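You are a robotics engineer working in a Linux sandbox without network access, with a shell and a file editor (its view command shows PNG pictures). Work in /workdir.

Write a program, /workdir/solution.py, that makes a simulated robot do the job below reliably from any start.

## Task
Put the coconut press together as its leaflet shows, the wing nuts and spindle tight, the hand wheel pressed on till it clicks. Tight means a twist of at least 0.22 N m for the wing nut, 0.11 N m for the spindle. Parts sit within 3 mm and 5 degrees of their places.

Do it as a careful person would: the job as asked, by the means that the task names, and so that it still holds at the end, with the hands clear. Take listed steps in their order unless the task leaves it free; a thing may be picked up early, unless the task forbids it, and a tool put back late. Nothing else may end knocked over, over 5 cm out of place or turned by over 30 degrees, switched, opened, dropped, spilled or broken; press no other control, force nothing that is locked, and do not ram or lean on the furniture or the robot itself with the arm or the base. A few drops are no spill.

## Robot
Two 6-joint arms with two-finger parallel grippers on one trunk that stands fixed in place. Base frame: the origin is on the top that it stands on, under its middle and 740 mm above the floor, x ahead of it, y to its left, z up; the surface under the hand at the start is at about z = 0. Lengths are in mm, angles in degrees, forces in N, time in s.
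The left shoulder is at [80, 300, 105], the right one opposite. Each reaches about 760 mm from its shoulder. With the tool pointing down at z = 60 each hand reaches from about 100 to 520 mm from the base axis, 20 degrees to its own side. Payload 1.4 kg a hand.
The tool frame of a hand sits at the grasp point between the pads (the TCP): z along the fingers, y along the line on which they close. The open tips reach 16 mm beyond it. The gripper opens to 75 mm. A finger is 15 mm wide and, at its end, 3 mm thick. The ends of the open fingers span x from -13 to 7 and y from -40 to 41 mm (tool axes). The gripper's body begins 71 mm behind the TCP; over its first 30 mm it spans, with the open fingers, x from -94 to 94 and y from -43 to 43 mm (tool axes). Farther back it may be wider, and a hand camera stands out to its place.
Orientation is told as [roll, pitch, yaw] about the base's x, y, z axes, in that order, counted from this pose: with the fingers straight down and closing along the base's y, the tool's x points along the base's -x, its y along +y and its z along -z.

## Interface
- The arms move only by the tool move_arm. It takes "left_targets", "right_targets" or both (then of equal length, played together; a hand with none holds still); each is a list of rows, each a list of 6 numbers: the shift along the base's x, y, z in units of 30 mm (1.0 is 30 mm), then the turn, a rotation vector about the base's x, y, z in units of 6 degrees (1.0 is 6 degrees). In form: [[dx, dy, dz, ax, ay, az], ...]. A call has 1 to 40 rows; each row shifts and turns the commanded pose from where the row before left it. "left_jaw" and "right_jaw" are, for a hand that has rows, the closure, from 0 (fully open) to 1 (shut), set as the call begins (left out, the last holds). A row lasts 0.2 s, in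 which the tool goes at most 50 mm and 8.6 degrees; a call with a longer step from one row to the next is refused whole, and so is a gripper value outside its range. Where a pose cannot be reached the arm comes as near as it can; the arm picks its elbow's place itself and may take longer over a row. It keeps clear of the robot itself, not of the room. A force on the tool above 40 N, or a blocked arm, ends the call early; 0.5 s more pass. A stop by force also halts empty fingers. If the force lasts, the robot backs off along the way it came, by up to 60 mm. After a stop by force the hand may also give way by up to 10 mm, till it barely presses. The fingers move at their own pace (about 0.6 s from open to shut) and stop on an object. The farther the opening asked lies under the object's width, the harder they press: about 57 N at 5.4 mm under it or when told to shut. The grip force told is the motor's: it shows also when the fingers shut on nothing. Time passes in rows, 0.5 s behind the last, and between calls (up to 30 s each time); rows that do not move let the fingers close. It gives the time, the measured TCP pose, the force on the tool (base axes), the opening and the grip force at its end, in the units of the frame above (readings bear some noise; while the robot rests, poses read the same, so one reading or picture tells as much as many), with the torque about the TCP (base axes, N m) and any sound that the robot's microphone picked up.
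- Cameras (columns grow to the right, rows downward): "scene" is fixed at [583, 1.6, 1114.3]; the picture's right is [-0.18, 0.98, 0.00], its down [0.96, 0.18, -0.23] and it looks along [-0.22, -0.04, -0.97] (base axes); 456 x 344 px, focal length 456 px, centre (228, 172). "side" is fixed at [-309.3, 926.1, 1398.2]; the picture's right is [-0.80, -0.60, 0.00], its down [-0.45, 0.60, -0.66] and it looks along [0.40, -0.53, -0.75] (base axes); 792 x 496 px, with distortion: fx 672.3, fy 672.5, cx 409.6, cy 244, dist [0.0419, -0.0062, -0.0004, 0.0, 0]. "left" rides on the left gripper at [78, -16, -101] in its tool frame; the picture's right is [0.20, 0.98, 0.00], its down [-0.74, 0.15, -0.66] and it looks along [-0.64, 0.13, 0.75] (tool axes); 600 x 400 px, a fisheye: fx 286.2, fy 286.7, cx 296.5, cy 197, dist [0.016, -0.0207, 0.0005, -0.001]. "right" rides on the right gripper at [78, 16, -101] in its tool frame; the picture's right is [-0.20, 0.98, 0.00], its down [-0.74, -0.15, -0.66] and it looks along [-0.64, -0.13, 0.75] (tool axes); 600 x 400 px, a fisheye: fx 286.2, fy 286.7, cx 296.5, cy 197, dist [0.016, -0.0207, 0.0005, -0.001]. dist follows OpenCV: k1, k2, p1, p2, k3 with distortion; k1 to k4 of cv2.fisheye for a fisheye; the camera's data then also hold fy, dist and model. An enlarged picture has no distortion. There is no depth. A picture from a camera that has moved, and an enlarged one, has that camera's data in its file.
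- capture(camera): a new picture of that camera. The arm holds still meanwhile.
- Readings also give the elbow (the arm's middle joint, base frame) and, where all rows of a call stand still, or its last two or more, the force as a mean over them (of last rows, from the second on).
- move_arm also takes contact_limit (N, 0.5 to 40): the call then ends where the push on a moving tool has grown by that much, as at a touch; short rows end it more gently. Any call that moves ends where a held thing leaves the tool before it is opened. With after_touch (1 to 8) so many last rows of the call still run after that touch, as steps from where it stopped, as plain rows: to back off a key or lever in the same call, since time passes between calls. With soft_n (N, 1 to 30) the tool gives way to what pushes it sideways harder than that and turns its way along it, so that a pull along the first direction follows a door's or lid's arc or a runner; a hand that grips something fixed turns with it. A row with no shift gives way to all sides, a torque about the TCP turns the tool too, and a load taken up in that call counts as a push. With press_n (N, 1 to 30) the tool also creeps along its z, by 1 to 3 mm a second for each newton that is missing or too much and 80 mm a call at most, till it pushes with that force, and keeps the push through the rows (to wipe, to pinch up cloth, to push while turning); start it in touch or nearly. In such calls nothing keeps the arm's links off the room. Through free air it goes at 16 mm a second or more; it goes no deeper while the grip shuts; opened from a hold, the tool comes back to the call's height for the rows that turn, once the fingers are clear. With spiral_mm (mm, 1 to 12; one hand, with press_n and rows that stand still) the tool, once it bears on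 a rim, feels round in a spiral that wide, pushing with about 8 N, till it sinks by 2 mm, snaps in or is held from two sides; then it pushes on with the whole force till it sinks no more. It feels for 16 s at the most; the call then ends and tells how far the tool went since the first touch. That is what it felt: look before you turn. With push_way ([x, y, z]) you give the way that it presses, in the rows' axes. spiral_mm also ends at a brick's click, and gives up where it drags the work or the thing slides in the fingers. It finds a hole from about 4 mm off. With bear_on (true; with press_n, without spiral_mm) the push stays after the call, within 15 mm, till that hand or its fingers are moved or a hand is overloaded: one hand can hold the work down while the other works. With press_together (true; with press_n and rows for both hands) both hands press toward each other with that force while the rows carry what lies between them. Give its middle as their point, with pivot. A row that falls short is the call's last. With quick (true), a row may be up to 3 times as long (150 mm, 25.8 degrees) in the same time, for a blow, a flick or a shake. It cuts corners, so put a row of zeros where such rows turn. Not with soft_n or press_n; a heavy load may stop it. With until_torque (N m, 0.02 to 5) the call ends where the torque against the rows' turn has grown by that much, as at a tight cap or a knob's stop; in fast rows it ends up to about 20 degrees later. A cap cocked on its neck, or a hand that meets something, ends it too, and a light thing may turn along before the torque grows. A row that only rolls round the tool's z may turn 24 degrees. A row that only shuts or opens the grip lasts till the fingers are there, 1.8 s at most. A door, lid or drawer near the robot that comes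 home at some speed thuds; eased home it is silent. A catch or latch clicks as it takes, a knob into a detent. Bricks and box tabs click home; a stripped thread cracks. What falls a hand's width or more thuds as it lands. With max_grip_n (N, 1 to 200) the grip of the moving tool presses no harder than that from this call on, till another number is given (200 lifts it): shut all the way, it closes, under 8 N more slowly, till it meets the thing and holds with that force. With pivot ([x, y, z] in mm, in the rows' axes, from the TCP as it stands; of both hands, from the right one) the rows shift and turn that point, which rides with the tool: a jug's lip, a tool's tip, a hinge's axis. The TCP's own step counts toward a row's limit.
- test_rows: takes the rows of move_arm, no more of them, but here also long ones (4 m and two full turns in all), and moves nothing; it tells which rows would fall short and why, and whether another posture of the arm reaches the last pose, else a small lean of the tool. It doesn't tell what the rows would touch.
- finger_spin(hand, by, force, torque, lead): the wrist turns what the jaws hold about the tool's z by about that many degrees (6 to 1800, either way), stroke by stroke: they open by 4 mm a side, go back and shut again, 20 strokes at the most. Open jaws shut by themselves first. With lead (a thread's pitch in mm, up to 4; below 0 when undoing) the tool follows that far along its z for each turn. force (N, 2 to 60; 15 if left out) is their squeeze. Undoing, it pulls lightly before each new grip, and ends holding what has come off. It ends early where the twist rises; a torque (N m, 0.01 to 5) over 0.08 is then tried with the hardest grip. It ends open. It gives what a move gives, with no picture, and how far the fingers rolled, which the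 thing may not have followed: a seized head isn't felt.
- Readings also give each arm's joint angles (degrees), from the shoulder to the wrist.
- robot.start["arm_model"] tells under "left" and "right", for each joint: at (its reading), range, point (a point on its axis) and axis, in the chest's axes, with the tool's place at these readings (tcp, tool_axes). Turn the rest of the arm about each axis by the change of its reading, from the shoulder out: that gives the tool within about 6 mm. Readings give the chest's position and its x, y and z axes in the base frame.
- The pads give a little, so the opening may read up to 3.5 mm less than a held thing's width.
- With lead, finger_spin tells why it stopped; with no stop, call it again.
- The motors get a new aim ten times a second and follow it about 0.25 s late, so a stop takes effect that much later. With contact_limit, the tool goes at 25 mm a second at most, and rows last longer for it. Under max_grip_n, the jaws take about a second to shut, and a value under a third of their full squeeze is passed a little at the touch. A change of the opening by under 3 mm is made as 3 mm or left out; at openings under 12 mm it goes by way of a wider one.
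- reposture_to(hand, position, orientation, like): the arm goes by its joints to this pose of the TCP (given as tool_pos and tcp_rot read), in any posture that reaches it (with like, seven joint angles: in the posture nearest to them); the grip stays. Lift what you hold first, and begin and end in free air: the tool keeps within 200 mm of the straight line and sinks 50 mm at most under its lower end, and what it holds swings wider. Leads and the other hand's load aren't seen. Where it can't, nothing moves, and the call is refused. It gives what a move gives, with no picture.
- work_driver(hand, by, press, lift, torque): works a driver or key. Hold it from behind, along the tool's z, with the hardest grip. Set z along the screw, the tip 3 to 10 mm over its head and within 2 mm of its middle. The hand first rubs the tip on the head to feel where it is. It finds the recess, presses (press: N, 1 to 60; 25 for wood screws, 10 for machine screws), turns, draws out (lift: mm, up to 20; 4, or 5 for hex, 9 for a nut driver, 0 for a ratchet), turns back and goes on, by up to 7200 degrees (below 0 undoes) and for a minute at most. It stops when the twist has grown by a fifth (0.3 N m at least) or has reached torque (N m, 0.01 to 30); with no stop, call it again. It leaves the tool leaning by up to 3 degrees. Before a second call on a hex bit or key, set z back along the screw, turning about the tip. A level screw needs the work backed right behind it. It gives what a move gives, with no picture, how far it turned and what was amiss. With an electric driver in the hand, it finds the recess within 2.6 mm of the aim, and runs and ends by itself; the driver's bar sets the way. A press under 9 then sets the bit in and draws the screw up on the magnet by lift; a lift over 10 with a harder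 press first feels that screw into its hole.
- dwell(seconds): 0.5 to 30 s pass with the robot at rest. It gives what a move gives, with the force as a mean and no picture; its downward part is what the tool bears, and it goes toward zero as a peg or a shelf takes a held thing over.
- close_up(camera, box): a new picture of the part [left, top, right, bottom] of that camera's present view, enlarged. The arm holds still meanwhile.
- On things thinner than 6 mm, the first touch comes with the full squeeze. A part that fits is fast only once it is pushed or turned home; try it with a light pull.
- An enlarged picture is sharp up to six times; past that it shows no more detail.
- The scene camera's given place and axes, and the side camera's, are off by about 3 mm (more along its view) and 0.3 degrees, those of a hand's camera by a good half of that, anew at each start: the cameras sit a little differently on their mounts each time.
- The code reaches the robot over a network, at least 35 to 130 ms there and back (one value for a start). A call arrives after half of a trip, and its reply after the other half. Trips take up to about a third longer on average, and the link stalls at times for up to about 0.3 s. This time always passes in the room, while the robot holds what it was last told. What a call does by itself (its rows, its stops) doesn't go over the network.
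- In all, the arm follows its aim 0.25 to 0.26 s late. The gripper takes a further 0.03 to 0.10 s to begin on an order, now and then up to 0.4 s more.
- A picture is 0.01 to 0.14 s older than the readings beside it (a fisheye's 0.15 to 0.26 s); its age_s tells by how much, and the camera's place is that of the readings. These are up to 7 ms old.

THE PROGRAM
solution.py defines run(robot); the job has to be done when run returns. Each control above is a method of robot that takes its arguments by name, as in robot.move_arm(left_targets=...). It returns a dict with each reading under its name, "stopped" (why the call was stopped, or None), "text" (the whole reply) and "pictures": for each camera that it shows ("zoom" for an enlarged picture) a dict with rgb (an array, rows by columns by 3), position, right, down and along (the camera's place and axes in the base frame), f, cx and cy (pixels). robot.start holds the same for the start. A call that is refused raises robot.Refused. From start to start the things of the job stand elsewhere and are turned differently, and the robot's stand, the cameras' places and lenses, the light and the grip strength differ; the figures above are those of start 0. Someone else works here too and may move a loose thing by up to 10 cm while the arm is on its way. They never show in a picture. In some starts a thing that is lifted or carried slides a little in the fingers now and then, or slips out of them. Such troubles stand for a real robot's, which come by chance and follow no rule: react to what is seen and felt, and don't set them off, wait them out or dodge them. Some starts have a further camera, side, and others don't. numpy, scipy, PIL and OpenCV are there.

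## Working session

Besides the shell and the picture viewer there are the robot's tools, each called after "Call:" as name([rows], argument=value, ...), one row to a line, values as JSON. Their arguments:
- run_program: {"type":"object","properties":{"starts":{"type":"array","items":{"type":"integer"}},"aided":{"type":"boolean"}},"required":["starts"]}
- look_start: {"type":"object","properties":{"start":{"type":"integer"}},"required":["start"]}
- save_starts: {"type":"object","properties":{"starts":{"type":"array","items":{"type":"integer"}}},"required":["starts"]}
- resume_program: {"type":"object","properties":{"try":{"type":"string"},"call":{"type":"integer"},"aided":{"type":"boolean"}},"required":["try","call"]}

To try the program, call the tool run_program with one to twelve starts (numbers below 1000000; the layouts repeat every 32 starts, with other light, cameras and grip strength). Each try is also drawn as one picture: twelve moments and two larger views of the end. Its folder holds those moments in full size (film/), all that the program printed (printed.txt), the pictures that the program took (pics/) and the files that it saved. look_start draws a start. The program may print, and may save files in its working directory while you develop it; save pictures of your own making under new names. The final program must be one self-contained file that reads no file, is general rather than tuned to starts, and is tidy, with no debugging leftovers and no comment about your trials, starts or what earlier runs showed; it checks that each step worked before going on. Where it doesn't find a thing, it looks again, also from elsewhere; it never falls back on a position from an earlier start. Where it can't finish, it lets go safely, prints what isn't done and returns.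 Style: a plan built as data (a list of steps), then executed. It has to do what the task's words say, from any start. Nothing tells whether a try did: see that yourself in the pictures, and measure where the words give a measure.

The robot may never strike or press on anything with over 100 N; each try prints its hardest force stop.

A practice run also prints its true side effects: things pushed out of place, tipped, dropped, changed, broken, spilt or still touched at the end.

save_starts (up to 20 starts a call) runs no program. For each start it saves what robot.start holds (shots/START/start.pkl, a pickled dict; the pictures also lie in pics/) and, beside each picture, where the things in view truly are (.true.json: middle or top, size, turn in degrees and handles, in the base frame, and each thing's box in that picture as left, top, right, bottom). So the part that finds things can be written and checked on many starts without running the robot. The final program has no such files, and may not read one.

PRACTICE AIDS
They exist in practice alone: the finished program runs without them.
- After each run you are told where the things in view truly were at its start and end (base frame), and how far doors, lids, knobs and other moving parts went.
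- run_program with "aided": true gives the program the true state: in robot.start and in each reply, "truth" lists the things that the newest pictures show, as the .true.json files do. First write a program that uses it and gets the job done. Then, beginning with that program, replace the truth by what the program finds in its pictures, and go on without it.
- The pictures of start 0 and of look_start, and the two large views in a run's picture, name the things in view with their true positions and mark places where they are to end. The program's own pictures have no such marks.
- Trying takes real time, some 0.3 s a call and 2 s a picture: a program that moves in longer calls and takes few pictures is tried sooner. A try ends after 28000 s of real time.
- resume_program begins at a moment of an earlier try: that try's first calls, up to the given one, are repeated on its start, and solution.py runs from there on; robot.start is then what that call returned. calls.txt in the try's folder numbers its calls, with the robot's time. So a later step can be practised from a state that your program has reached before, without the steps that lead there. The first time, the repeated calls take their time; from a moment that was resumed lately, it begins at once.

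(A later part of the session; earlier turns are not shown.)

```bash
cd /workdir && cat src/30_view.py src/40_belief.py src/45_hand.py
```

```text
# ---------------------------------------------------------------- pictures

class View:
    """One picture with its lens; pose is the camera's frame (right, down, along) as told."""

    def __init__(self, picture):
        self.f = np.array([picture["f"], picture.get("fy", picture["f"])])
        self.centre = np.array([picture["cx"], picture["cy"]]) - 0.5
        self.dist, self.fisheye = picture.get("dist"), picture.get("model") == "fisheye"
        u, _, v = np.linalg.svd(np.c_[picture["right"], picture["down"], picture["along"]])
        self.pose = frame(picture["position"], u @ v)
        self._develop(picture["rgb"].astype(np.float32))

    def _develop(self, rgb):
        self.rgb, self.size = rgb, np.array(rgb.shape[1::-1])
        level = np.log(rgb * np.float32(110 / max(np.percentile(rgb[::4, ::4], 75), 20)) + 22)
        grey = level.mean(2)
        tone = np.dstack([grey, 1.2 * (level[..., 0] - level[..., 2]), 1.6 * (level[..., 1] - grey)])
        self.tone = cv2.GaussianBlur(tone, (0, 0), 0.7)
        self._strength, self._halved = None, None

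    def halved(self, times=1):
        """The same view with half as many pixels each way."""
        if times <= 0 or self.size.min() < 80:
            return self
        if self._halved is None:
            small = self._halved = copy.copy(self)
            small.f, small.centre = self.f / 2, self.centre / 2
            small._develop(cv2.pyrDown(self.rgb))
        return self._halved.halved(times - 1)

    def colours(self):
        level = np.log(cv2.GaussianBlur(self.rgb, (0, 0), 0.6) + 8)
        red, green, blue = np.moveaxis(level, 2, 0)
        grey = level.mean(2)
        detail = cv2.blur(np.abs(grey - cv2.blur(grey, (5, 5))).clip(0, 0.12), (13, 13))
        return np.dstack([red - blue, green - (red + blue) / 2, grey, detail])

    def project(self, points):
        """Pixels of points that are given in the camera's frame."""
        xy, z, k = points[..., :2], points[..., 2:], self.dist
        if self.fisheye:
            r = np.linalg.norm(xy, axis=-1, keepdims=True) + 1e-9
            t = np.arctan2(r, z).clip(0, 1.45)
            uv = xy / r * t * (1 + t * t * (k[0] + t * t * (k[1] + t * t * (k[2] + t * t * k[3]))))
        else:
            uv = xy / np.maximum(z, 1e-3)
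            if k is not None:
                r2 = (uv ** 2).sum(-1, keepdims=True).clip(0, 2)
                uv = (uv * (1 + r2 * (k[0] + r2 * (k[1] + r2 * k[4])) + 2 * (uv @ [k[3], k[2]])[..., None])
                      + r2 * np.array([k[3], k[2]]))
        return uv * self.f + self.centre

    def shows(self, points, margin=3):
        uv = self.project(points)
        inside = ((uv > margin) & (uv < self.size - 1 - margin)).all(-1) & (points[..., 2] > 10)
        if self.fisheye:
            inside &= unit(points)[..., 2] > 0.5
        return inside

    def slopes(self, points):
        """How the pixels move with the points (n x 2 x 3)."""
        uv = self.project(points)
        return np.stack([(self.project(points + 0.01 * e) - uv) / 0.01 for e in (X, Y, Z)], -1)

    def sample(self, image, uv):
        shape = uv.shape[:-1]
        uv = uv.reshape(-1, 2).astype(np.float32)
        uv = np.vstack([uv, np.zeros((-len(uv) % 512, 2), np.float32)]).reshape(-1, 512, 2)
        out = cv2.remap(image, uv, None, cv2.INTER_LINEAR, borderMode=cv2.BORDER_REPLICATE)
        return out.reshape(-1, *image.shape[2:])[:np.prod(shape)].reshape(*shape, *image.shape[2:])

    def find_edges(self, uv, normals, reach):
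        """For each pixel, how far along its normal the likeliest edge lies, and how clear that is."""
        s = np.arange(-np.ceil(1.6 * reach + 2), np.ceil(1.6 * reach + 2) + 0.1, 0.5)
        along = normals[:, ::-1] * [1, -1]
        line = uv[:, None] + s[:, None] * normals[:, None]
        tone = sum(self.sample(self.tone, line + t * along[:, None]) for t in (-1.4, 0, 1.4)) / 3
        step = np.linalg.norm(tone[:, 2:] - tone[:, :-2], axis=2)
        s, mid = s[2:-2], step[:, 1:-1]
        peak = (mid >= step[:, :-2]) & (mid > step[:, 2:])
        merit = np.where(peak, mid / (mid + 0.12) * np.exp(-0.5 * (s / reach) ** 2), 0)
        k, rows = merit.argmax(1), np.arange(len(uv))
        a, b, c = step[rows, k], step[rows, k + 1], step[rows, k + 2]
        offset = s[k] + 0.25 * ((a - c) / np.minimum(a - 2 * b + c, -1e-6)).clip(-1, 1)
        return offset, np.where(peak[rows, k], ((b - 0.015) / 0.04).clip(0, 1), 0)

    def strength(self):
        """Edge strength above its surroundings, for eight directions of the normal, spread over a few pixels."""
        if self._strength is None:
            gx, gy = (cv2.Sobel(self.tone, cv2.CV_32F, *d) / 8 for d in ((1, 0), (0, 1)))
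            xx, xy, yy = (cv2.GaussianBlur((a * b).sum(2), (0, 0), 0.8) for a, b in ((gx, gx), (gx, gy), (gy, gy)))
            size = np.sqrt(xx + yy + 1e-12)
            clear, maps = ((size - 0.015) / (size + 0.05)).clip(0), []
            for a in np.arange(8) * np.pi / 4:
                m = clear * (((xx - yy) * float(np.cos(a)) + 2 * xy * float(np.sin(a))) / size ** 2).clip(0) ** 2
                m = cv2.GaussianBlur(m, (0, 0), 1.2)
                maps.append(m - 0.8 * cv2.blur(m, (25, 25)))
            self._strength = np.array(maps)
        return self._strength

    def score(self, uv, normals):
        """Mean edge strength under sets of pixels (... x n x 2) with the given normals (n x 2)."""
        way = np.round(np.arctan2(normals[..., 1], normals[..., 0]) * 8 / np.pi).astype(int) % 8
        u, v = np.moveaxis(np.round(uv).astype(int), -1, 0)
        inside = (u >= 0) & (u < self.size[0]) & (v >= 0) & (v < self.size[1])
        return (self.strength()[way, v * inside, u * inside] * inside).mean(-1)

    def edges_of(self, shape, pose, spacing):
        """The edges of a shape at pose that face the camera: points (camera frame), normals, edge numbers."""
        eye = inv(pose)[:3, 3]
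        points, ways, edge = shape.outline(eye)
        seen = apply(pose, points)
        step = self.project(seen + 0.1 * ways @ pose[:3, :3].T) - self.project(seen)
        run = np.cumsum(np.linalg.norm(step, axis=1).clip(0, 1) * 10 * shape.STEP / spacing)
        keep = np.flatnonzero((np.diff(np.floor(run), prepend=0) > 0) & self.shows(seen))
        keep = keep[~shape.hides(points[keep], eye)]
        return seen[keep], unit(step[keep])[:, ::-1] * [1, -1], edge[keep]

    def motion(self, points, pivot):
        """How pixels move when their points are nudged about the pivot (n x 2 x 6)."""
        slopes = self.slopes(points)
        return np.concatenate([slopes, np.radians(np.cross((points - pivot)[:, None], slopes))], 2)


class Screen:
    """What stands in a camera's way, in its frame: placed shapes and balls (x, y, z, radius)."""

    def __init__(self, shapes, balls):
        self.shapes, self.balls = [(shape, inv(pose)) for shape, pose in shapes], balls

    def hides(self, points):
        length = np.linalg.norm(points, axis=1, keepdims=True)
        centres, radii = self.balls[:, :3], self.balls[:, 3]
        along = ((points / length) @ centres.T).clip(0, length)
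        square = (centres ** 2).sum(1) - 2 * along * ((points / length) @ centres.T) + along ** 2
        hidden = (square < radii ** 2).any(1)
        for shape, back in self.shapes:
            hidden[~hidden] = shape.hides(apply(back, points[~hidden]), back[:3, 3])
        return hidden


class Fit:
    """Shapes that belong together, laid on the edges of a picture.

    pose is their frame in the camera's; spread is its covariance before the picture was seen.
    """
    MODEL_ERROR = 0.25

    def __init__(self, view, members, pose, screen):
        self.view, self.members, self.pose, self.screen = view, members, pose, screen
        self.count, self.match, self.H, self.pull = 0, 0.0, np.zeros((6, 6)), np.zeros(6)

    def visible(self, view, pose, spacing=3.0):
        placed = [(shape, pose @ offset) for shape, offset in self.members]
        found = []
        for k, (shape, where) in enumerate(placed):
            points, normals, edge = view.edges_of(shape, where, spacing)
            keep = ~Screen(placed[:k] + placed[k + 1:], np.zeros((0, 4))).hides(points)
            found.append((points[keep], normals[keep], edge[keep] + 1000 * k))
        points, normals, edge = (np.concatenate(column) for column in zip(*found))
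        keep = ~self.screen.hides(points)
        return points[keep], normals[keep], edge[keep]

    def rank(self, poses, shifts):
        """The poses, each under the shift that suits it best, from the best match to the worst."""
        size = self.members[0][0].radius * self.view.f[0] / np.linalg.norm(self.pose[:3, 3])
        view, found = self.view.halved(int(np.log2(max(size / 36, 1)))), []
        for pose in poses:
            points, normals, _ = self.visible(view, pose)
            if len(points) > 8:
                scores = view.score(view.project(points + shifts[:, None]), normals) / (1 + 15 / len(points))
                found.append((scores.max(), shifted(pose, shifts[scores.argmax()])))
        return [pose for _, pose in sorted(found, key=lambda entry: -entry[0])]

    def search(self, spread):
        """Try many poses at random, from coarse to fine."""
        values, vectors = np.linalg.eigh(spread)
        root, random = vectors * np.sqrt(values.clip(0)), np.random.default_rng(0)
        points, normals, _ = self.visible(self.view, self.pose, 8)
        if len(points) < 5:
            return
        motion = np.einsum("ni,nij->nj", normals, self.view.motion(points, self.pose[:3, 3]))
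        wobble, taken = np.sqrt(((motion @ root) ** 2).sum(1).mean()), np.zeros(6)
        extent = np.ptp(self.view.project(points), axis=0).max()
        share = 1.0
        while share * wobble > 1.2:
            view = self.view.halved(int(np.log2(max(min(share * wobble / 2.5, extent / 50), 1))))
            points, normals, _ = self.visible(view, self.pose)
            if len(points) < 5:
                return
            pick = random.permutation(len(points))[:260]
            points, normals = points[pick].astype(np.float32), normals[pick]
            tries = random.normal(size=(2400 if share == 1 else 1000, 6)) * 1.2 * share
            tries[0] = 0
            moves = np.einsum("nij,kj->kni", view.motion(points, self.pose[:3, 3]), tries @ root.T, optimize=True)
            scores = view.score(view.project(points) + moves, normals)
            scores = (scores + 0.01) * np.exp(-((tries + taken) ** 2).sum(1) / 120)
            step = tries[scores.argmax()]
            self.pose, taken, share = nudge(self.pose, root @ step), taken + step, share / 2.5

    def refine(self, spread):
        """Least squares on the nearest edges; each edge may lie a little off the model."""
        view, prior, start = self.view, np.linalg.inv(spread + 1e-4 * np.eye(6)), self.pose
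        for round_, reach in enumerate((3, 2.2, 1.6, 1.4)):
            if round_ % 2 == 0:
                points, normals, edge = self.visible(view, self.pose)
                if len(points) < 12:
                    return
                local, edge = apply(inv(self.pose), points), np.unique(edge, return_inverse=True)[1]
            points = apply(self.pose, local)
            offset, clear = view.find_edges(view.project(points), normals, reach)
            A = np.einsum("ni,nij->nj", normals, view.motion(points, self.pose[:3, 3]))
            weight = clear / (1 + (offset / reach) ** 2) ** 2
            play = self.MODEL_ERROR * view.f[0] / np.linalg.norm(self.pose[:3, 3]) + 0.15
            sums = np.zeros((edge.max() + 1, 8))
            np.add.at(sums, edge, weight[:, None] * np.c_[A, offset, np.ones(len(A))])
            shared = sums[:, :6].T / (sums[:, 7] + play ** -2)
            self.H = A.T @ (weight[:, None] * A) - shared @ sums[:, :6]
            self.pull = A.T @ (weight * offset) - shared @ sums[:, 6]
            step = np.linalg.solve(self.H + prior, self.pull + prior @ between(self.pose, start))
            self.pose, self.pull = nudge(self.pose, step), self.pull - self.H @ step
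        self.count = len(points)
        self.match = np.mean(clear * (np.abs(offset - A @ step) < 0.9 + play))

    def surprise(self, pose, spread):
        """The squared distance of the fit from an expected pose, in standard deviations."""
        pull = self.H @ between(pose, self.pose) + self.pull
        return pull @ np.linalg.solve(self.H + self.H @ spread @ self.H + 1e-3 * np.eye(6), pull)
# ---------------------------------------------------------------- what is known, and how well

class Belief:
    """A Kalman filter over named blocks of small corrections."""

    def __init__(self):
        self.x, self.P, self.at = np.zeros(0), np.zeros((0, 0)), {}

    def __getitem__(self, key):
        return self.x[self.at[key]]

    def restart(self, key, sigma, J=None):
        """Set a block to zero, uncertain by sigma (or by a covariance) on top of what J takes from the others."""
        sigma = np.asarray(sigma, float)
        if key not in self.at:
            self.at[key] = slice(len(self.x), len(self.x) + len(sigma))
            self.x, self.P = np.pad(self.x, (0, len(sigma))), np.pad(self.P, (0, len(sigma)))
        at = self.at[key]
        J = np.zeros((len(sigma), len(self.x))) if J is None else np.pad(J, ((0, 0), (0, len(self.x) - J.shape[1])))
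        cross = J @ self.P
        own = cross @ J.T + (np.diag(sigma ** 2) if sigma.ndim == 1 else sigma)
        self.x[at], self.P[at], self.P[:, at] = 0, cross, cross.T
        self.P[at, at] = own

    def loosen(self, key, sigma, keep=1.0):
        at = self.at[key]
        self.x[at] *= keep
        self.P[at] *= keep
        self.P[:, at] *= keep
        self.P[at, at] += np.diag(np.square(sigma))

    def slope(self, pose, keys):
        """The value of the function pose, and how it changes with the blocks named."""
        T, J = pose(), np.zeros((6, len(self.x)))
        for key in set(keys):
            for i in range(len(self.x))[self.at[key]]:
                self.x[i] += 1e-3
                J[:, i] = between(T, pose()) / 1e-3
                self.x[i] -= 1e-3
        return T, J

    def learn(self, pose, keys, found, H, pull, floor):
        """Take in a fit: pose() was found at found, with information H and the remaining pull."""
        soften = np.linalg.inv(np.eye(6) + H @ floor)
        H, pull, before = soften @ H, soften @ pull, self.x.copy()
        for _ in range(3):
            T, J = self.slope(pose, keys)
            gain = self.P @ J.T @ np.linalg.inv(np.eye(6) + H @ J @ self.P @ J.T)
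            self.x = before + gain @ (H @ (between(T, found) + J @ (self.x - before)) + pull)
        self.P = self.P - gain @ H @ J @ self.P
        self.P = (self.P + self.P.T) / 2


class Thing:
    """Something with a pose: in the room, or on a parent that carries it along."""

    def __init__(self, belief, name, kind=None):
        self.belief, self.name, self.kind = belief, name, kind
        self.shape = kind.shape if kind else None
        self.local = self.parent = self.rest = None
        self.play = np.zeros(6)                     # how far it may shift unnoticed

    @property
    def known(self):
        return self.local is not None

    @property
    def keys(self):
        return [self.name] + (self.parent.keys if self.parent else [])

    def pose(self):
        T = nudge(self.local, self.belief[self.name])
        return self.parent.pose() @ T if self.parent else T

    def put(self, local, sigma, parent=None, play=(0,) * 6):
        self.local, self.parent, self.play = local, parent, np.array(play, float)
        self.belief.restart(self.name, sigma)
        return self

    def hang_on(self, parent, sigma, play):
        """Change the parent; the pose stays, and gets less sure by sigma."""
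        above = parent.pose if parent else frame
        local, J = self.belief.slope(lambda: inv(above()) @ self.pose(), self.keys + (parent.keys if parent else []))
        self.local, self.parent, self.play = local, parent, np.array(play, float)
        self.belief.restart(self.name, sigma, J)

    def seen_from(self, other, stirred=False):
        """The pose in the other's frame and its covariance; if stirred, as if it had shifted by its play."""
        T, J = self.belief.slope(lambda: inv(other.pose()) @ self.pose(), self.keys + other.keys)
        own = J[:, self.belief.at[self.name]] * self.play * stirred
        return T, J @ self.belief.P @ J.T + own @ own.T
# ---------------------------------------------------------------- the robot's bulk, as balls (x, y, z, radius)

FINGER = np.array([(14.5, -8, 6.5, 3), (4, -14, 7, 4), (-2, -19, 7, 5), (-22, -32, 8, 8.5), (-40, -48, 9, 15),
                   (-50, -94, 9, 20), (-63, -96, 9, 24)])          # z, x from, x to, thickness


def finger_balls():
    """The finger on the +y side of shut jaws."""
    balls = []
    for z in (14.5, 11.5, 8, 4, 0, -5, -11, -18, -26, -35, -46, -60):
        low, high, thick = (np.interp(-z, -FINGER[:, 0], FINGER[:, k]) for k in (1, 2, 3))
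        r = thick / 2
        count = int(np.ceil((high - low - thick) / max(thick, 4))) + 1
        balls += [(x, r, z, r) for x in np.linspace(low + r, high - r, count)]
    return np.array(balls)


def row_of_balls(a, b, radius, count):
    return np.c_[np.linspace(a, b, count), np.full(count, radius)]


FINGER_BALLS = finger_balls()
PALM_BALLS = np.vstack([np.c_[box((-82, -56, -30, -4), (-33, -11, 11, 33), (-84,)), np.full(16, 16)],
                        row_of_balls((-44, 0, -110), (-44, 0, -166), 32, 3), [(-82, 0, -110, 16)]])
WRIST_BALLS = np.array([(-40, 0, -5, 38), (-72, 0, 0, 38), (-45, 0, -45, 34), (0, 0, -74, 42)])


def placed(T, balls):
    """Balls carried by a frame, or by each of several."""
    centres = balls[:, :3] @ np.swapaxes(T[..., :3, :3], -1, -2) + T[..., None, :3, 3]
    return np.concatenate([centres, np.broadcast_to(balls[:, 3:], centres.shape[:-1] + (1,))], -1)


def hand_balls(gap):
    finger = FINGER_BALLS + [0, gap / 2, 0, 0]
    return np.vstack([finger, finger * [1, -1, 1, 1], PALM_BALLS])


def make_fingers():
    """The edges of the open fingers that the hand's camera sees."""
    outer = ((8.2, 39.0, 12), (6.4, 42.5, -2), (9.3, 46.1, -24), (9.2, 54.5, -44))
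    inner = ((-7, 37.5, 12), (-18.6, 37.5, -2), (-31.6, 37.5, -22), (-44, 37.5, -40))
    lines = [[(x, side * y, z) for x, y, z in line] for side in (-1, 1) for line in (outer, inner)]
    return Shape([], [box((-94, 6), (-43, 43), (-100, -71))], lines)
```

```bash
cd /workdir && cat src/50_arm.py src/60_world.py
```

```text
# ---------------------------------------------------------------- the arms

LINKS, BEND, TCP = np.array([264.0, 252.25, 73.98]), 13.755, np.array([44.0, 0.0, 166.33])
LOW, HIGH = np.array([-145, -88, 25, -88, -88, -118.0]), np.array([145, 118, 175, 88, 88, 118.0])
OPENING, DOWN = 75.0, np.diag([-1.0, 1, -1])
REST = np.array([0, -45, 135, -25, 0, 0.0])


def chain(q, base, links=LINKS):
    """Tool frames, wrist frames and the places of shoulder, elbow and wrist hinge, for joint angles q.

    The joints are: turn of the arm, shoulder, elbow, wrist pitch, wrist side, roll.
    """
    swing = spin(2, q[..., 0])
    pitch = [q[..., 1], q[..., 1] + q[..., 2] - BEND, q[..., 1] + q[..., 2] + q[..., 3]]
    points = [base + 20 * swing[..., 0]]
    for angle, length in zip(pitch, links):
        R = swing @ spin(1, angle)
        points.append(points[-1] + length * R[..., 2])
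    tool = R @ spin(0, q[..., 4]) @ spin(2, q[..., 5])
    return frame(points[3] + tool @ TCP, tool), frame(points[3], R), points[:3]


def joints_for(T, base):
    """Joint angles for tool frames; NaN where they are out of reach."""
    W = T[..., :3, 3] - T[..., :3, :3] @ TCP - base
    swing = np.degrees(np.arctan2(W[..., 1], W[..., 0]))
    M = spin(2, -swing) @ T[..., :3, :3]
    pitch = (np.arctan2(M[..., 0, 2], M[..., 2, 2]) + np.pi / 2) % (2 * np.pi) - np.pi / 2
    r = np.hypot(W[..., 0], W[..., 1]) - 20 - LINKS[2] * np.sin(pitch)
    z = W[..., 2] - LINKS[2] * np.cos(pitch)
    with np.errstate(invalid="ignore"):
        bend = np.arccos((r * r + z * z - LINKS[0] ** 2 - LINKS[1] ** 2) / (2 * LINKS[0] * LINKS[1]))
    lean = np.arctan2(r, z) - np.arctan2(LINKS[1] * np.sin(bend), LINKS[0] + LINKS[1] * np.cos(bend))
    lean, bend, pitch = np.degrees([lean, bend, pitch])
    return np.stack([swing, lean, bend + BEND, pitch - lean - bend - BEND,
                     np.degrees(np.arcsin(-M[..., 1, 2].clip(-1, 1))),
                     np.degrees(np.arctan2(M[..., 1, 0], M[..., 1, 1]))], -1)


class Trouble(Exception):
    """A step went wrong in a way that another try may mend."""


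class Arm:
    """One arm: where its tool truly is, and moves that allow for the friction in its soft joints."""
    ERRORS = np.r_[1, 1.5, 1.5, 2.5, 2.5, 2.5,                 # zero points of the joints
                   0.02, 0.08, 0.08, 0.4, 0.4, 0.2,            # sag per N m
                   0.06, 0.03, 0.03, 0.05, 0.06, 0.06,         # backlash
                   4, 3, 2, 0.3, 0.5, 0.01,                    # place of the base
                   1.2, 1.2, 0.8]                              # link lengths
    BACKLASH = np.array([0.13, 0.02, 0.01, 0.05, 0.14, 0.1])
    WANDER = np.array([0.6, 0.6, 0.6, 0.13, 0.13, 0.13])
    LEAD = np.array([[-0.35, -1.5, -0.9, -1.1, -1.05, -0.7], [0.33, 1.1, 0.8, 0.95, 1.05, 0.6]])
    JERK = np.array([0.07, 0.2, 0.25, 0.15, 0.13, 0.13])       # scatter of a small step

    def __init__(self, robot, name, belief):
        self.robot, self.name, self.belief = robot, name, belief
        axes = robot.start["arm_model"][name]["point"]
        self.base = np.array(robot.start["chest position"]) + [axes[0][0], axes[0][1], axes[1][2]]
        self.keys = [name + " joints", name + " wander"]
        belief.restart(self.keys[0], self.ERRORS)
        belief.restart(self.keys[1], self.WANDER)
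        self.slack, self.q, self.held, self.calibrated = np.zeros(6), None, None, False
        self.read(robot.start)
        self.aim, self.lead = self.q.copy(), self.LEAD.copy()
        self.camera = Thing(belief, name).put(inv(self.told) @ View(robot.start["pictures"][name]).pose,
                                              [1.8, 1.8, 1.8, 0.22, 0.22, 0.22], self)
        eye, along = self.camera.local[:3, 3], self.camera.local[:3, 2]
        self.camera_balls = np.vstack([row_of_balls((-15, 0, -120), eye - 15 * along, 8, 7),
                                       [(*(eye - 10 * along), 20)]])

    def read(self, reply):
        get = lambda key: reply[f"{self.name}_{key}"]
        roll, pitch, yaw = get("tcp_rot")
        self.told = frame(get("tool_pos"), spin(2, yaw) @ spin(1, pitch) @ spin(0, roll) @ DOWN)
        self.gap, self.squeeze = get("finger_gap"), get("grip_force")
        self.force = np.array(reply.get(self.name + "_mean force", get("force")))
        self.torque, self.reply = np.array(get("ft_torque")), reply
        self.passed(joints_for(self.told, self.base))

    def passed(self, q):
        if self.q is not None:
            self.slack = (self.slack + (q - self.q) / 0.2).clip(-1, 1)
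            keep = np.exp(-(np.abs(q - self.q) @ [6, 6, 5, 4, 3, 1.5]) / 200)
            self.belief.loosen(self.keys[1], self.WANDER * np.sqrt(1 - keep ** 2), keep)
        self.q = q

    def levers(self, q):
        """Tool frame, and its motion per radian of each joint (6 x 6; mm and radians)."""
        T, wrist, (shoulder, elbow, hinge) = chain(q, self.base)
        axes = np.array([Z, wrist[:3, 1], wrist[:3, 1], wrist[:3, 1], wrist[:3, 0], T[:3, 2]])
        pivots = np.array([self.base, shoulder, elbow, hinge, wrist[:3, 3], wrist[:3, 3]])
        return T, np.vstack([np.cross(axes, T[:3, 3] - pivots).T, axes.T])

    @functools.lru_cache(8)
    def weight_torques(self, *q):
        T, J = self.levers(np.array(q))
        down = np.array([0, 0, -0.00981])
        torques = J.T @ np.r_[down, np.cross(T[:3, :3] @ [-35, 0, -110], down)]
        upper, fore = np.sin(np.radians([q[1], q[1] + q[2] - BEND]))
        return torques + [0, 1.67 * fore + 4.5 * upper, 1.67 * fore, 0, 0, 0]

    def pose(self, q=None):
        """Where the tool truly is when the motors read q."""
        q, e = self.q if q is None else q, self.belief[self.keys[0]]
        bent = q + e[:6] + e[6:12] * self.weight_torques(*q) - (self.BACKLASH + e[12:18]) * self.slack
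        T = chain(bent, np.zeros(3), LINKS + e[24:])[0]
        return nudge(frame(self.base + e[18:21], rot(e[21:24])) @ T, self.belief[self.keys[1]])

    def readings_for(self, T):
        """The motor readings at which the tool truly is at T."""
        q = joints_for(T, self.base)
        for _ in range(4):
            if np.isnan(q).any():
                raise Trouble("out of reach")
            q = joints_for(nudge(chain(q, self.base)[0], between(self.pose(q), T)), self.base)
        if np.isnan(q).any():
            raise Trouble("out of reach")
        return q

    @property
    def bias(self):
        """True joint angles less the readings."""
        return self.belief[self.keys[0]][:6]

    def ease(self, q):
        """How far true joint angles stay from their limits, in degrees (NaN counts as far beyond)."""
        wrist = chain(q, self.base)[1][..., :2, 3] - self.base[:2]
        room = np.minimum(q - self.bias - LOW, HIGH - q + self.bias).min(-1)
        return np.nan_to_num(np.minimum(room, (np.linalg.norm(wrist, axis=-1) - 90) / 4), nan=-99)

    def balls(self, q, gap):
        """The bulk of the arm for true joint angles q (one set or many); the last two are at the shoulder."""
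        tool, wrist, (shoulder, elbow, hinge) = chain(q, self.base)
        links = [np.concatenate([a + (b - a) * t, np.full(a.shape[:-1] + (1,), 46)], -1)
                 for a, b in ((elbow, hinge), (shoulder, elbow)) for t in (1, 0.8, 0.6, 0.4, 0.2)]
        return np.concatenate([placed(tool, np.vstack([hand_balls(gap), self.camera_balls])),
                               placed(wrist, WRIST_BALLS), np.stack(links, -2)], -2)

    def bulk(self):
        """The bulk of the arm as it stands."""
        return self.balls(joints_for(self.pose(), self.base), self.gap)

    def send(self, aims, gap=None, **options):
        """Play the motors' aims, one for each row; false if the robot stopped the move."""
        rows = []
        for aim in aims:
            aim = aim.clip(LOW + 0.3, HIGH - 0.3)
            for count in itertools.count(1):
                poses = chain(np.linspace(self.aim, aim, count + 1), self.base)[0]
                steps = np.array([between(a, b) for a, b in zip(poses, poses[1:])])
                if (np.linalg.norm(steps.reshape(-1, 2, 3), axis=2) < [48, 8.4]).all():
                    break
            rows += (steps / [30, 30, 30, 6, 6, 6]).tolist()
            self.aim = aim
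        if gap is not None:
            options[self.name + "_jaw"] = float(np.clip(1 - gap / OPENING, 0, 1))
        for start in range(0, len(rows), 40):
            self.read(self.robot.move_arm(**{self.name + "_targets": rows[start:start + 40]}, **options))
            if self.reply["stopped"]:
                trace("stopped", self.reply["stopped"])
                self.aim = self.q.copy()
                return False
        return True

    def follow(self, path, pace=36, wait=0, still=1, free=True, **options):
        """Move through the readings in path at pace (mm a row), each aim leading its joint by the friction.

        A move through free air also shows how large that lead has to be.
        """
        path = np.vstack([self.q, path])
        run = np.r_[0, np.cumsum(np.abs(np.diff(path, axis=0) * [7, 7, 6, 5, 5, 5]).max(1))]
        left, marks = 0.0, []
        while left < run[-1] - 0.5 or not marks:
            marks.insert(0, run[-1] - left)
            left += min(pace, 2.5 + 0.9 * left, 6 + 0.8 * (run[-1] - left))
        aims, last, turned_at, way = [], self.q, self.q, np.zeros(6)
        offset = (self.aim - self.q).clip(*1.25 * self.lead)
        for point in np.array([np.interp(marks, run, path[:, j]) for j in range(6)]).T:
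            moving = np.abs(point - last) > 0.04
            now = np.where(moving, np.sign(point - last), way)
            turned_at, last, way = np.where(now != way, last, turned_at), np.where(moving, point, last), now
            offset = np.where(moving, np.where(way > 0, self.lead[1], self.lead[0]), offset)
            aims.append(last + offset)
        self.passed(turned_at)
        done = self.send([self.aim] * wait + aims + aims[-1:] * still, **options)
        if done and free:
            for j in np.flatnonzero(way):
                side = int(way[j] > 0)
                step = np.clip(self.aim[j] - self.q[j] - self.lead[side, j], -0.8, 0.8)
                self.lead[[side, 1 - side], j] += np.array([0.5, 0.1]) * step
        return done

    def correction(self, goal, point, tolerance):
        """The joint step that best takes the tool to goal, judged at a point of the tool; and how far off it is.

        Each joint that moves adds a jerk of its own, so only those move that do more good than harm.
        """
        T, J = self.levers(self.q)
        lever, now = T[:3, :3] @ point, self.pose()
        J = np.vstack([np.radians(J[:3] + np.cross(J[3:].T, lever).T), J[3:]]) / tolerance[:, None]
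        miss = np.r_[apply(goal, point) - apply(now, point), between(now, goal)[3:]] / tolerance
        choices = []
        for moved in itertools.product((0, 1), repeat=6):
            A = J * moved
            step = np.linalg.solve(A.T @ A + 0.02 * np.eye(6), A.T @ miss)
            jerk = self.JERK * np.where(step * (self.aim - self.q) > 0, 1, 1.4)
            choices.append((((miss - A @ step) ** 2).sum() + ((A * jerk) ** 2).sum() * 0.7, *step))
        return np.array(min(choices)[1:]), np.abs(miss).max()

    def settle(self, goal, point, tolerance, tries=6):
        """Correct the tool's pose in free air until it is within tolerance of goal; gives the number of steps."""
        for count in range(tries + 1):
            step, off = self.correction(goal, point, np.array(tolerance))
            if off < 1 or not step.any() or count == tries:
                trace("settle", count, np.r_[apply(goal, point) - apply(self.pose(), point), between(self.pose(), goal)[3:]])
                return count
            self.glide(self.q + step, pace=10)

    def glide(self, path, **options):
        if not self.follow(path, **options):
            raise Trouble("the arm was stopped: " + self.reply["stopped"])

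    def line(self, goal, spacing=15):
        """Readings along the straight way from here to goal."""
        start, way = self.pose(), between(self.pose(), goal)
        count = int(max(np.linalg.norm(way[:3]) / spacing, np.linalg.norm(way[3:]) / 10)) + 1
        return [self.readings_for(nudge(start, way * (k + 1) / count)) for k in range(count)]

    def jaws(self, gap, rows=2, **options):
        """Set the fingers, with the arm at ease."""
        return self.send([self.q + (self.aim - self.q).clip(*0.7 * self.lead)] * rows, gap, **options)
# ---------------------------------------------------------------- the things on the table, and looking at them

CELL = 4.0
AREA = np.stack(np.meshgrid(np.arange(-80, 800, CELL), np.arange(-800, 760, CELL), indexing="ij"), -1)
ARM_FOOT = Shape([(0, 0, [(0, 0, 0), (52, 0, 0), (52, 150, 0), (0, 150, 0)])], [box((-38, 38), (-102, 102), (0, 12))])
MAST = turned((0, 0, 0), (50, 0, 0), (50, 90, 0), (32, 100, 0), (32, 500, 0), (0, 500, 0))


class Survey:
    """A whole picture, read for where on the table each colour lies."""

    def __init__(self, view, eye, shapes, balls):
        self.view, self.eye, self.back = view, eye, inv(eye)
        self.open = np.ones(view.size[::-1], np.uint8)
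        self._pixels, self._maps = {}, {}
        centres = apply(self.back, balls[:, :3])
        for centre, radius in zip(centres, balls[:, 3]):
            if np.linalg.norm(centre) > 1.6 * radius:
                across = unit(np.cross(centre, X))
                self.cover(centre + circle(radius + 1, 0, 10)[:, :2] @ [across, unit(np.cross(centre, across))])
        for shape, pose in shapes:
            self.cover_shape(shape, pose)
        self.colours = view.colours()
        uv, inside = self.pixels(0)
        top = view.sample(self.colours, uv[inside & (view.sample(self.open, uv) > 0)][::5])
        self.top = np.zeros(AREA.shape[:2], np.uint8)
        if len(top) > 100:
            self.colours[..., :3] -= np.median(top[(top[:, 0] < np.percentile(top[:, 0], 12) + 0.1), :3], axis=0)
            bare = ndimage.binary_opening(self.map("table", 0) > 0.6, iterations=3)
            labels, _ = ndimage.label(bare)
            cells = np.argwhere(bare & (np.bincount(labels.ravel())[labels] > 400))
            if len(cells):
                cv2.fillConvexPoly(self.top, cv2.convexHull(cells[:, ::-1].astype(np.int32)), 1)

    def cover(self, points):
        points = points[unit(points)[:, 2] > 0.2]
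        if len(points) > 2:
            outline = self.view.project(points).clip(-4000, 4000).round().astype(np.int32)
            cv2.fillConvexPoly(self.open, cv2.convexHull(outline), 0)
            self._maps.clear()

    def cover_shape(self, shape, pose):
        for piece in shape.pieces:
            self.cover(apply(self.back @ pose, piece))

    def pixels(self, z):
        if z not in self._pixels:
            points = apply(self.back, np.dstack([AREA, np.full(AREA.shape[:2], z)])).astype(np.float32)
            self._pixels[z] = self.view.project(points).astype(np.float32), self.view.shows(points, 1)
        return self._pixels[z]

    def map(self, colour, z):
        """For each cell at height z, how much it shows the colour (None: whether it is in sight)."""
        if (colour, z) not in self._maps:
            share = self.open.astype(np.float32)
            if colour:
                middle, spread = COLOURS[colour]
                share *= np.exp(-(((self.colours - middle) / spread) ** 4).sum(2))
            uv, inside = self.pixels(z)
            self._maps[colour, z] = cv2.remap(share, uv, None, cv2.INTER_LINEAR) * inside
        return self._maps[colour, z]

    def mean(self, colour, points):
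        """For each cell as the origin, the mean of the colour's map at the points."""
        total, (rows, columns) = np.zeros(AREA.shape[:2], np.float32), AREA.shape[:2]
        for i, j, k in np.round(points / [CELL, CELL, 8]).astype(int):
            total[max(-i, 0):rows - max(i, 0), max(-j, 0):columns - max(j, 0)] += \
                self.map(colour, 8.0 * k)[max(i, 0):rows - max(-i, 0), max(j, 0):columns - max(-j, 0)]
        return total / len(points)

    def likely(self, kind, rest, count):
        """The places where the colours suit a part best: (score, x, y, yaw)."""
        period, best, yaws = kind.period(rest), 0, 0
        for yaw in np.arange(0, period, np.clip(900 / kind.shape.radius, 5, 22.5)) if period > 60 else [0]:
            T, score = flat(0, 0, yaw), self.top
            for colour, points in kind.marks(rest):
                points = apply(T, points)
                if colour == "table":
                    score = score * ((self.mean(colour, points) + 0.12) / (self.mean(None, points) + 0.2)) ** 2
                else:
                    score = score * self.mean(colour, points) / (0.6 * self.mean(None, points) + 0.4)
            best, yaws = np.maximum(best, score), np.where(score > best, yaw, yaws)
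        best, found = cv2.GaussianBlur(best, (0, 0), 0.8), []
        for _ in range(count):
            at = np.unravel_index(best.argmax(), best.shape)
            found.append((best[at], *AREA[at], yaws[at]))
            best[np.linalg.norm(AREA - AREA[at], axis=2) < max(0.6 * kind.shape.radius, 25)] = 0
        return found


class World:
    FLOOR = np.diag(np.square([0.12, 0.12, 0.2, 0.06, 0.06, 0.06]))

    def __init__(self, robot):
        self.robot, self.belief = robot, Belief()
        self.arms = [Arm(robot, name, self.belief) for name in ("left", "right")]
        self.fixed = [Thing(self.belief, name).put(View(picture).pose, [3.5, 3.5, 5, 0.35, 0.35, 0.35])
                      for name, picture in robot.start["pictures"].items() if name in ("scene", "side")]
        self.lenses = {name: View(picture) for name, picture in robot.start["pictures"].items()}
        self.things = {name: Thing(self.belief, name, KINDS[name.split()[-1]]) for name in
                       ("stand", "leaflet", "pan", "crossbar", "piston", "sieve", "bag", "cylinder", "block",
                        "beaker", "wheel", "first nut", "second nut", "spindle")}
        self.fixtures = [(ARM_FOOT, flat(*arm.base[:2])) for arm in self.arms] + [(MAST, flat(0, 0))]
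        self.top, self.clutter = np.zeros(AREA.shape[:2], np.uint8), []
        self.met = {name: set() for name in self.lenses}

    def __getitem__(self, name):
        return self.things[name]

    def shapes(self, but=()):
        return self.fixtures + [(thing.shape, thing.pose()) for thing in self.things.values()
                                if thing.known and thing not in but]

    def screen(self, camera, but):
        back = inv(camera.pose())
        balls = placed(back, np.vstack([arm.bulk() for arm in self.arms]))
        balls = balls[np.linalg.norm(balls[:, :3], axis=1) > 1.5 * balls[:, 3]]
        balls[:, 3] = 1.2 * balls[:, 3] + 1
        return Screen([(shape, back @ pose) for shape, pose in self.shapes(but)], balls)

    def picture(self, camera, points=None):
        """A new picture: the whole view, or a close-up of the points. None if they are out of view."""
        if points is None:
            return View(self.robot.capture(camera=camera.name)["pictures"][camera.name])
        lens, points = self.lenses[camera.name], apply(inv(camera.pose()), points)
        points = points[lens.shows(points, 0)]
        if len(points) < 2:
            return None
        uv = lens.project(points)
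        shape = np.ones(2) if lens.fisheye else lens.size / lens.size.min()
        least = max(120 * lens.f[0] / np.linalg.norm(points.mean(0)), lens.size.min() / 6)
        half = np.minimum(max(least, *(1.15 * np.ptp(uv, axis=0) / shape)) * shape, lens.size) / 2
        if lens.fisheye and half[0] > 150:
            return self.picture(camera)
        middle = ((uv.min(0) + uv.max(0)) / 2).clip(half, lens.size - half)
        corners = np.r_[middle - half, middle + half].round().astype(int).tolist()
        return View(self.robot.close_up(camera=camera.name, box=corners)["pictures"]["zoom"])

    def fit(self, view, camera, thing, company=(), stirred=False):
        pose, spread = thing.seen_from(camera, stirred)
        members = [(other.shape, inv(thing.pose()) @ other.pose()) for other in (thing, *company)]
        fit = Fit(view, members, pose, self.screen(camera, (thing, *company)))
        fit.search(spread)
        fit.refine(spread)
        return fit

    def learn(self, camera, thing, fit, loose=1.0):
        self.belief.learn(lambda: inv(camera.pose()) @ thing.pose(), thing.keys + camera.keys,
                          fit.pose, fit.H, fit.pull, self.FLOOR * loose ** 2)

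    def survey(self, camera, view=None):
        return Survey(view or self.picture(camera), camera.pose(), self.shapes(),
                      np.vstack([arm.bulk() for arm in self.arms]))

    def stand_up(self, thing, rest, x, y, yaw, sigma):
        """Take a thing to lie on the table there."""
        turns_ = np.array([1, 1, 0, 0, 0, min(1.5, 50 / thing.shape.radius) * (thing.kind.period(rest) > 0)])
        thing.rest = rest
        thing.put(flat(x, y, yaw) @ rest, sigma * turns_ + [0, 0, 0.2, 0.05, 0.05, 0], play=4 * turns_)

    def examine(self, camera, thing, rest, x, y, yaw):
        """Look closely at a place where the thing may be; gives the best fit and its place, or None."""
        back, period, large = inv(camera.pose()), thing.kind.period(rest), thing.shape.radius > 100
        view = self.picture(camera, np.vstack([apply(flat(x, y, yaw + turn) @ rest, 1.1 * thing.shape.corners)
                                               for turn in ((0, 180) if large else (0, 90, 180, 270))]))
        if view is None:
            return None
        angles = np.add.outer(np.arange(0, period, 90), np.arange(-12, 13, 3)) if large else np.arange(0, period or 1, 7.5)
        poses = [back @ flat(x, y, yaw + angle) @ rest for angle in angles.ravel()]
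        steps = np.linspace(-1, 1, 15 if period else 25) * np.clip(0.45 * thing.shape.radius, 12, 32)
        rough, found = Fit(view, [(thing.shape, frame())], poses[0], self.screen(camera, (thing,))), []
        for pose in rough.rank(poses, box(steps, steps, (0,)) @ back[:3, :3].T):
            T = camera.pose() @ pose @ inv(rest)
            if len(found) < 3 and all(abs(wrap(yaw_of(T) - place[3], period)) > 20 for _, place in found):
                place = (rest, T[0, 3], T[1, 3], yaw_of(T))
                self.stand_up(thing, *place, 2.5)
                found.append((self.fit(view, camera, thing), place))
        thing.local = None
        return max(found, key=lambda entry: entry[0].match * entry[0].count / (entry[0].count + 40), default=None)

    def find(self, camera, things):
        """Search the camera's whole view for things whose place is not known."""
        survey = self.survey(camera)
        for thing in things:
            places = sorted(((score, k, *place) for k, rest in enumerate(thing.kind.rests)
                             for score, *place in survey.likely(thing.kind, rest, 3)), reverse=True)
            best = None
            for score, k, *place in places:
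                if score < max(0.2, 0.6 * places[0][0]):
                    break
                found = self.examine(camera, thing, thing.kind.rests[k], *place)
                if found:
                    trace("examine", camera.name, thing.name, score, found[0].match, found[0].count, found[1][1:], fit=found[0])
                    merit = score * found[0].match ** 2
                    if found[0].match > 0.5 and (best is None or merit > best[0]):
                        best = (merit, *found)
            if best:
                self.stand_up(thing, *best[2], 25)
                self.learn(camera, thing, best[1])
                self.met[camera.name].add(thing)
                survey.cover_shape(thing.shape, thing.pose())
        self.top |= survey.top
        return survey

    def note_clutter(self, survey):
        """Take large wooden or painted things that are not of the job as blocks in the way."""
        warm = sum(survey.map(colour, 24.0) for colour in ("wood", "brass", "red")) > 0.4
        labels, count = ndimage.label(ndimage.binary_opening(ndimage.binary_closing(warm, iterations=2), iterations=2))
        for k in range(1, count + 1):
            cells = AREA[labels == k]
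            if len(cells) > 700 and self.top[labels == k].mean() > 0.2:
                foot = cells[ConvexHull(cells).vertices]
                self.clutter.append((Shape([], [[(x, y, z) for x, y in foot for z in (0, 80)]]), frame()))

    def recognise(self, view, camera, thing, loose=1.0):
        """Measure a thing in a picture: true if it is there, false if it is not, None if it cannot be told."""
        fit, (pose, spread) = self.fit(view, camera, thing), thing.seen_from(camera)
        if fit.count < 25:
            return None
        stirred = thing.play.any() and (fit.match < 0.85 or fit.surprise(pose, spread + self.FLOOR) > 25)
        if stirred:
            other = self.fit(view, camera, thing, stirred=True)
            fit = other if other.count >= 25 and other.match > fit.match - 0.02 else fit
        surprise = fit.surprise(pose, spread + self.FLOOR * loose ** 2)
        trace("look", camera.name, thing.name, fit.match, fit.count, between(pose, fit.pose), surprise, fit=fit)
        if fit.match < 0.5:
            return False
        if stirred and surprise > 25:
            self.belief.loosen(thing.name, thing.play)
        self.learn(camera, thing, fit, loose)
        return True

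    def look(self, camera, things, points):
        """Measure things in one close-up of the points; gives for each what recognise gives."""
        view = self.picture(camera, points)
        return [view and self.recognise(view, camera, thing) for thing in things]

    def look_at(self, camera, thing, others=()):
        """Measure a thing close up, after the others in the same picture."""
        return self.look(camera, [*others, thing], apply(thing.pose(), thing.shape.corners))[-1]

    def in_view(self, camera, count):
        """The things that fill most of a camera's view, apart from those in a hand."""
        lens, back, sizes = self.lenses[camera.name], inv(camera.pose()), []
        for thing in self.things.values():
            if thing.known and thing.name != "leaflet" and not isinstance(thing.parent, Arm):
                points = apply(back @ thing.pose(), thing.shape.corners)
                shown = lens.shows(points, 20).mean()
                sizes.append((shown * thing.shape.radius / np.linalg.norm(points.mean(0)), thing.name))
        return [self[name] for size, name in sorted(sizes, reverse=True)[:count] if size > 0.06]

    def orient(self, arm):
        """Learn where the hand truly is from all that its camera sees; true if that worked."""
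        view, things = self.picture(arm.camera), self.in_view(arm.camera, 7)
        if things and not arm.calibrated:
            fit = self.fit(view, arm.camera, things[0], things[1:])
            trace("orient", arm.name, fit.match, fit.count, between(things[0].seen_from(arm.camera)[0], fit.pose), fit=fit)
            if fit.match < 0.45 or fit.count < 100:
                return False
            self.learn(arm.camera, things[0], fit, 10)
        for thing in things[:4 if arm.calibrated else 7]:
            fit = self.fit(view, arm.camera, thing)
            trace("around", arm.name, thing.name, fit.match, fit.count, between(thing.seen_from(arm.camera)[0], fit.pose), fit=fit)
            if fit.match > 0.55 and fit.count > 30:
                self.learn(arm.camera, thing, fit, 2)
        return bool(things)

    def check_mount(self, arm):
        """Learn how the camera sits on the hand from the edges of the open fingers."""
        fingers = Thing(self.belief, arm.name + " fingers", Kind(make_fingers(), {})).put(frame(), [0.01] * 6, arm)
        pose, spread = fingers.seen_from(arm.camera)
        fit = Fit(self.picture(arm.camera), [(fingers.shape, frame())], pose, Screen([], np.zeros((0, 4))))
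        fit.search(spread)
        fit.refine(spread)
        trace("mount", arm.name, fit.match, fit.count, between(pose, fit.pose), fit=fit)
        if fit.match > 0.5:
            self.learn(arm.camera, fingers, fit, 3)
```

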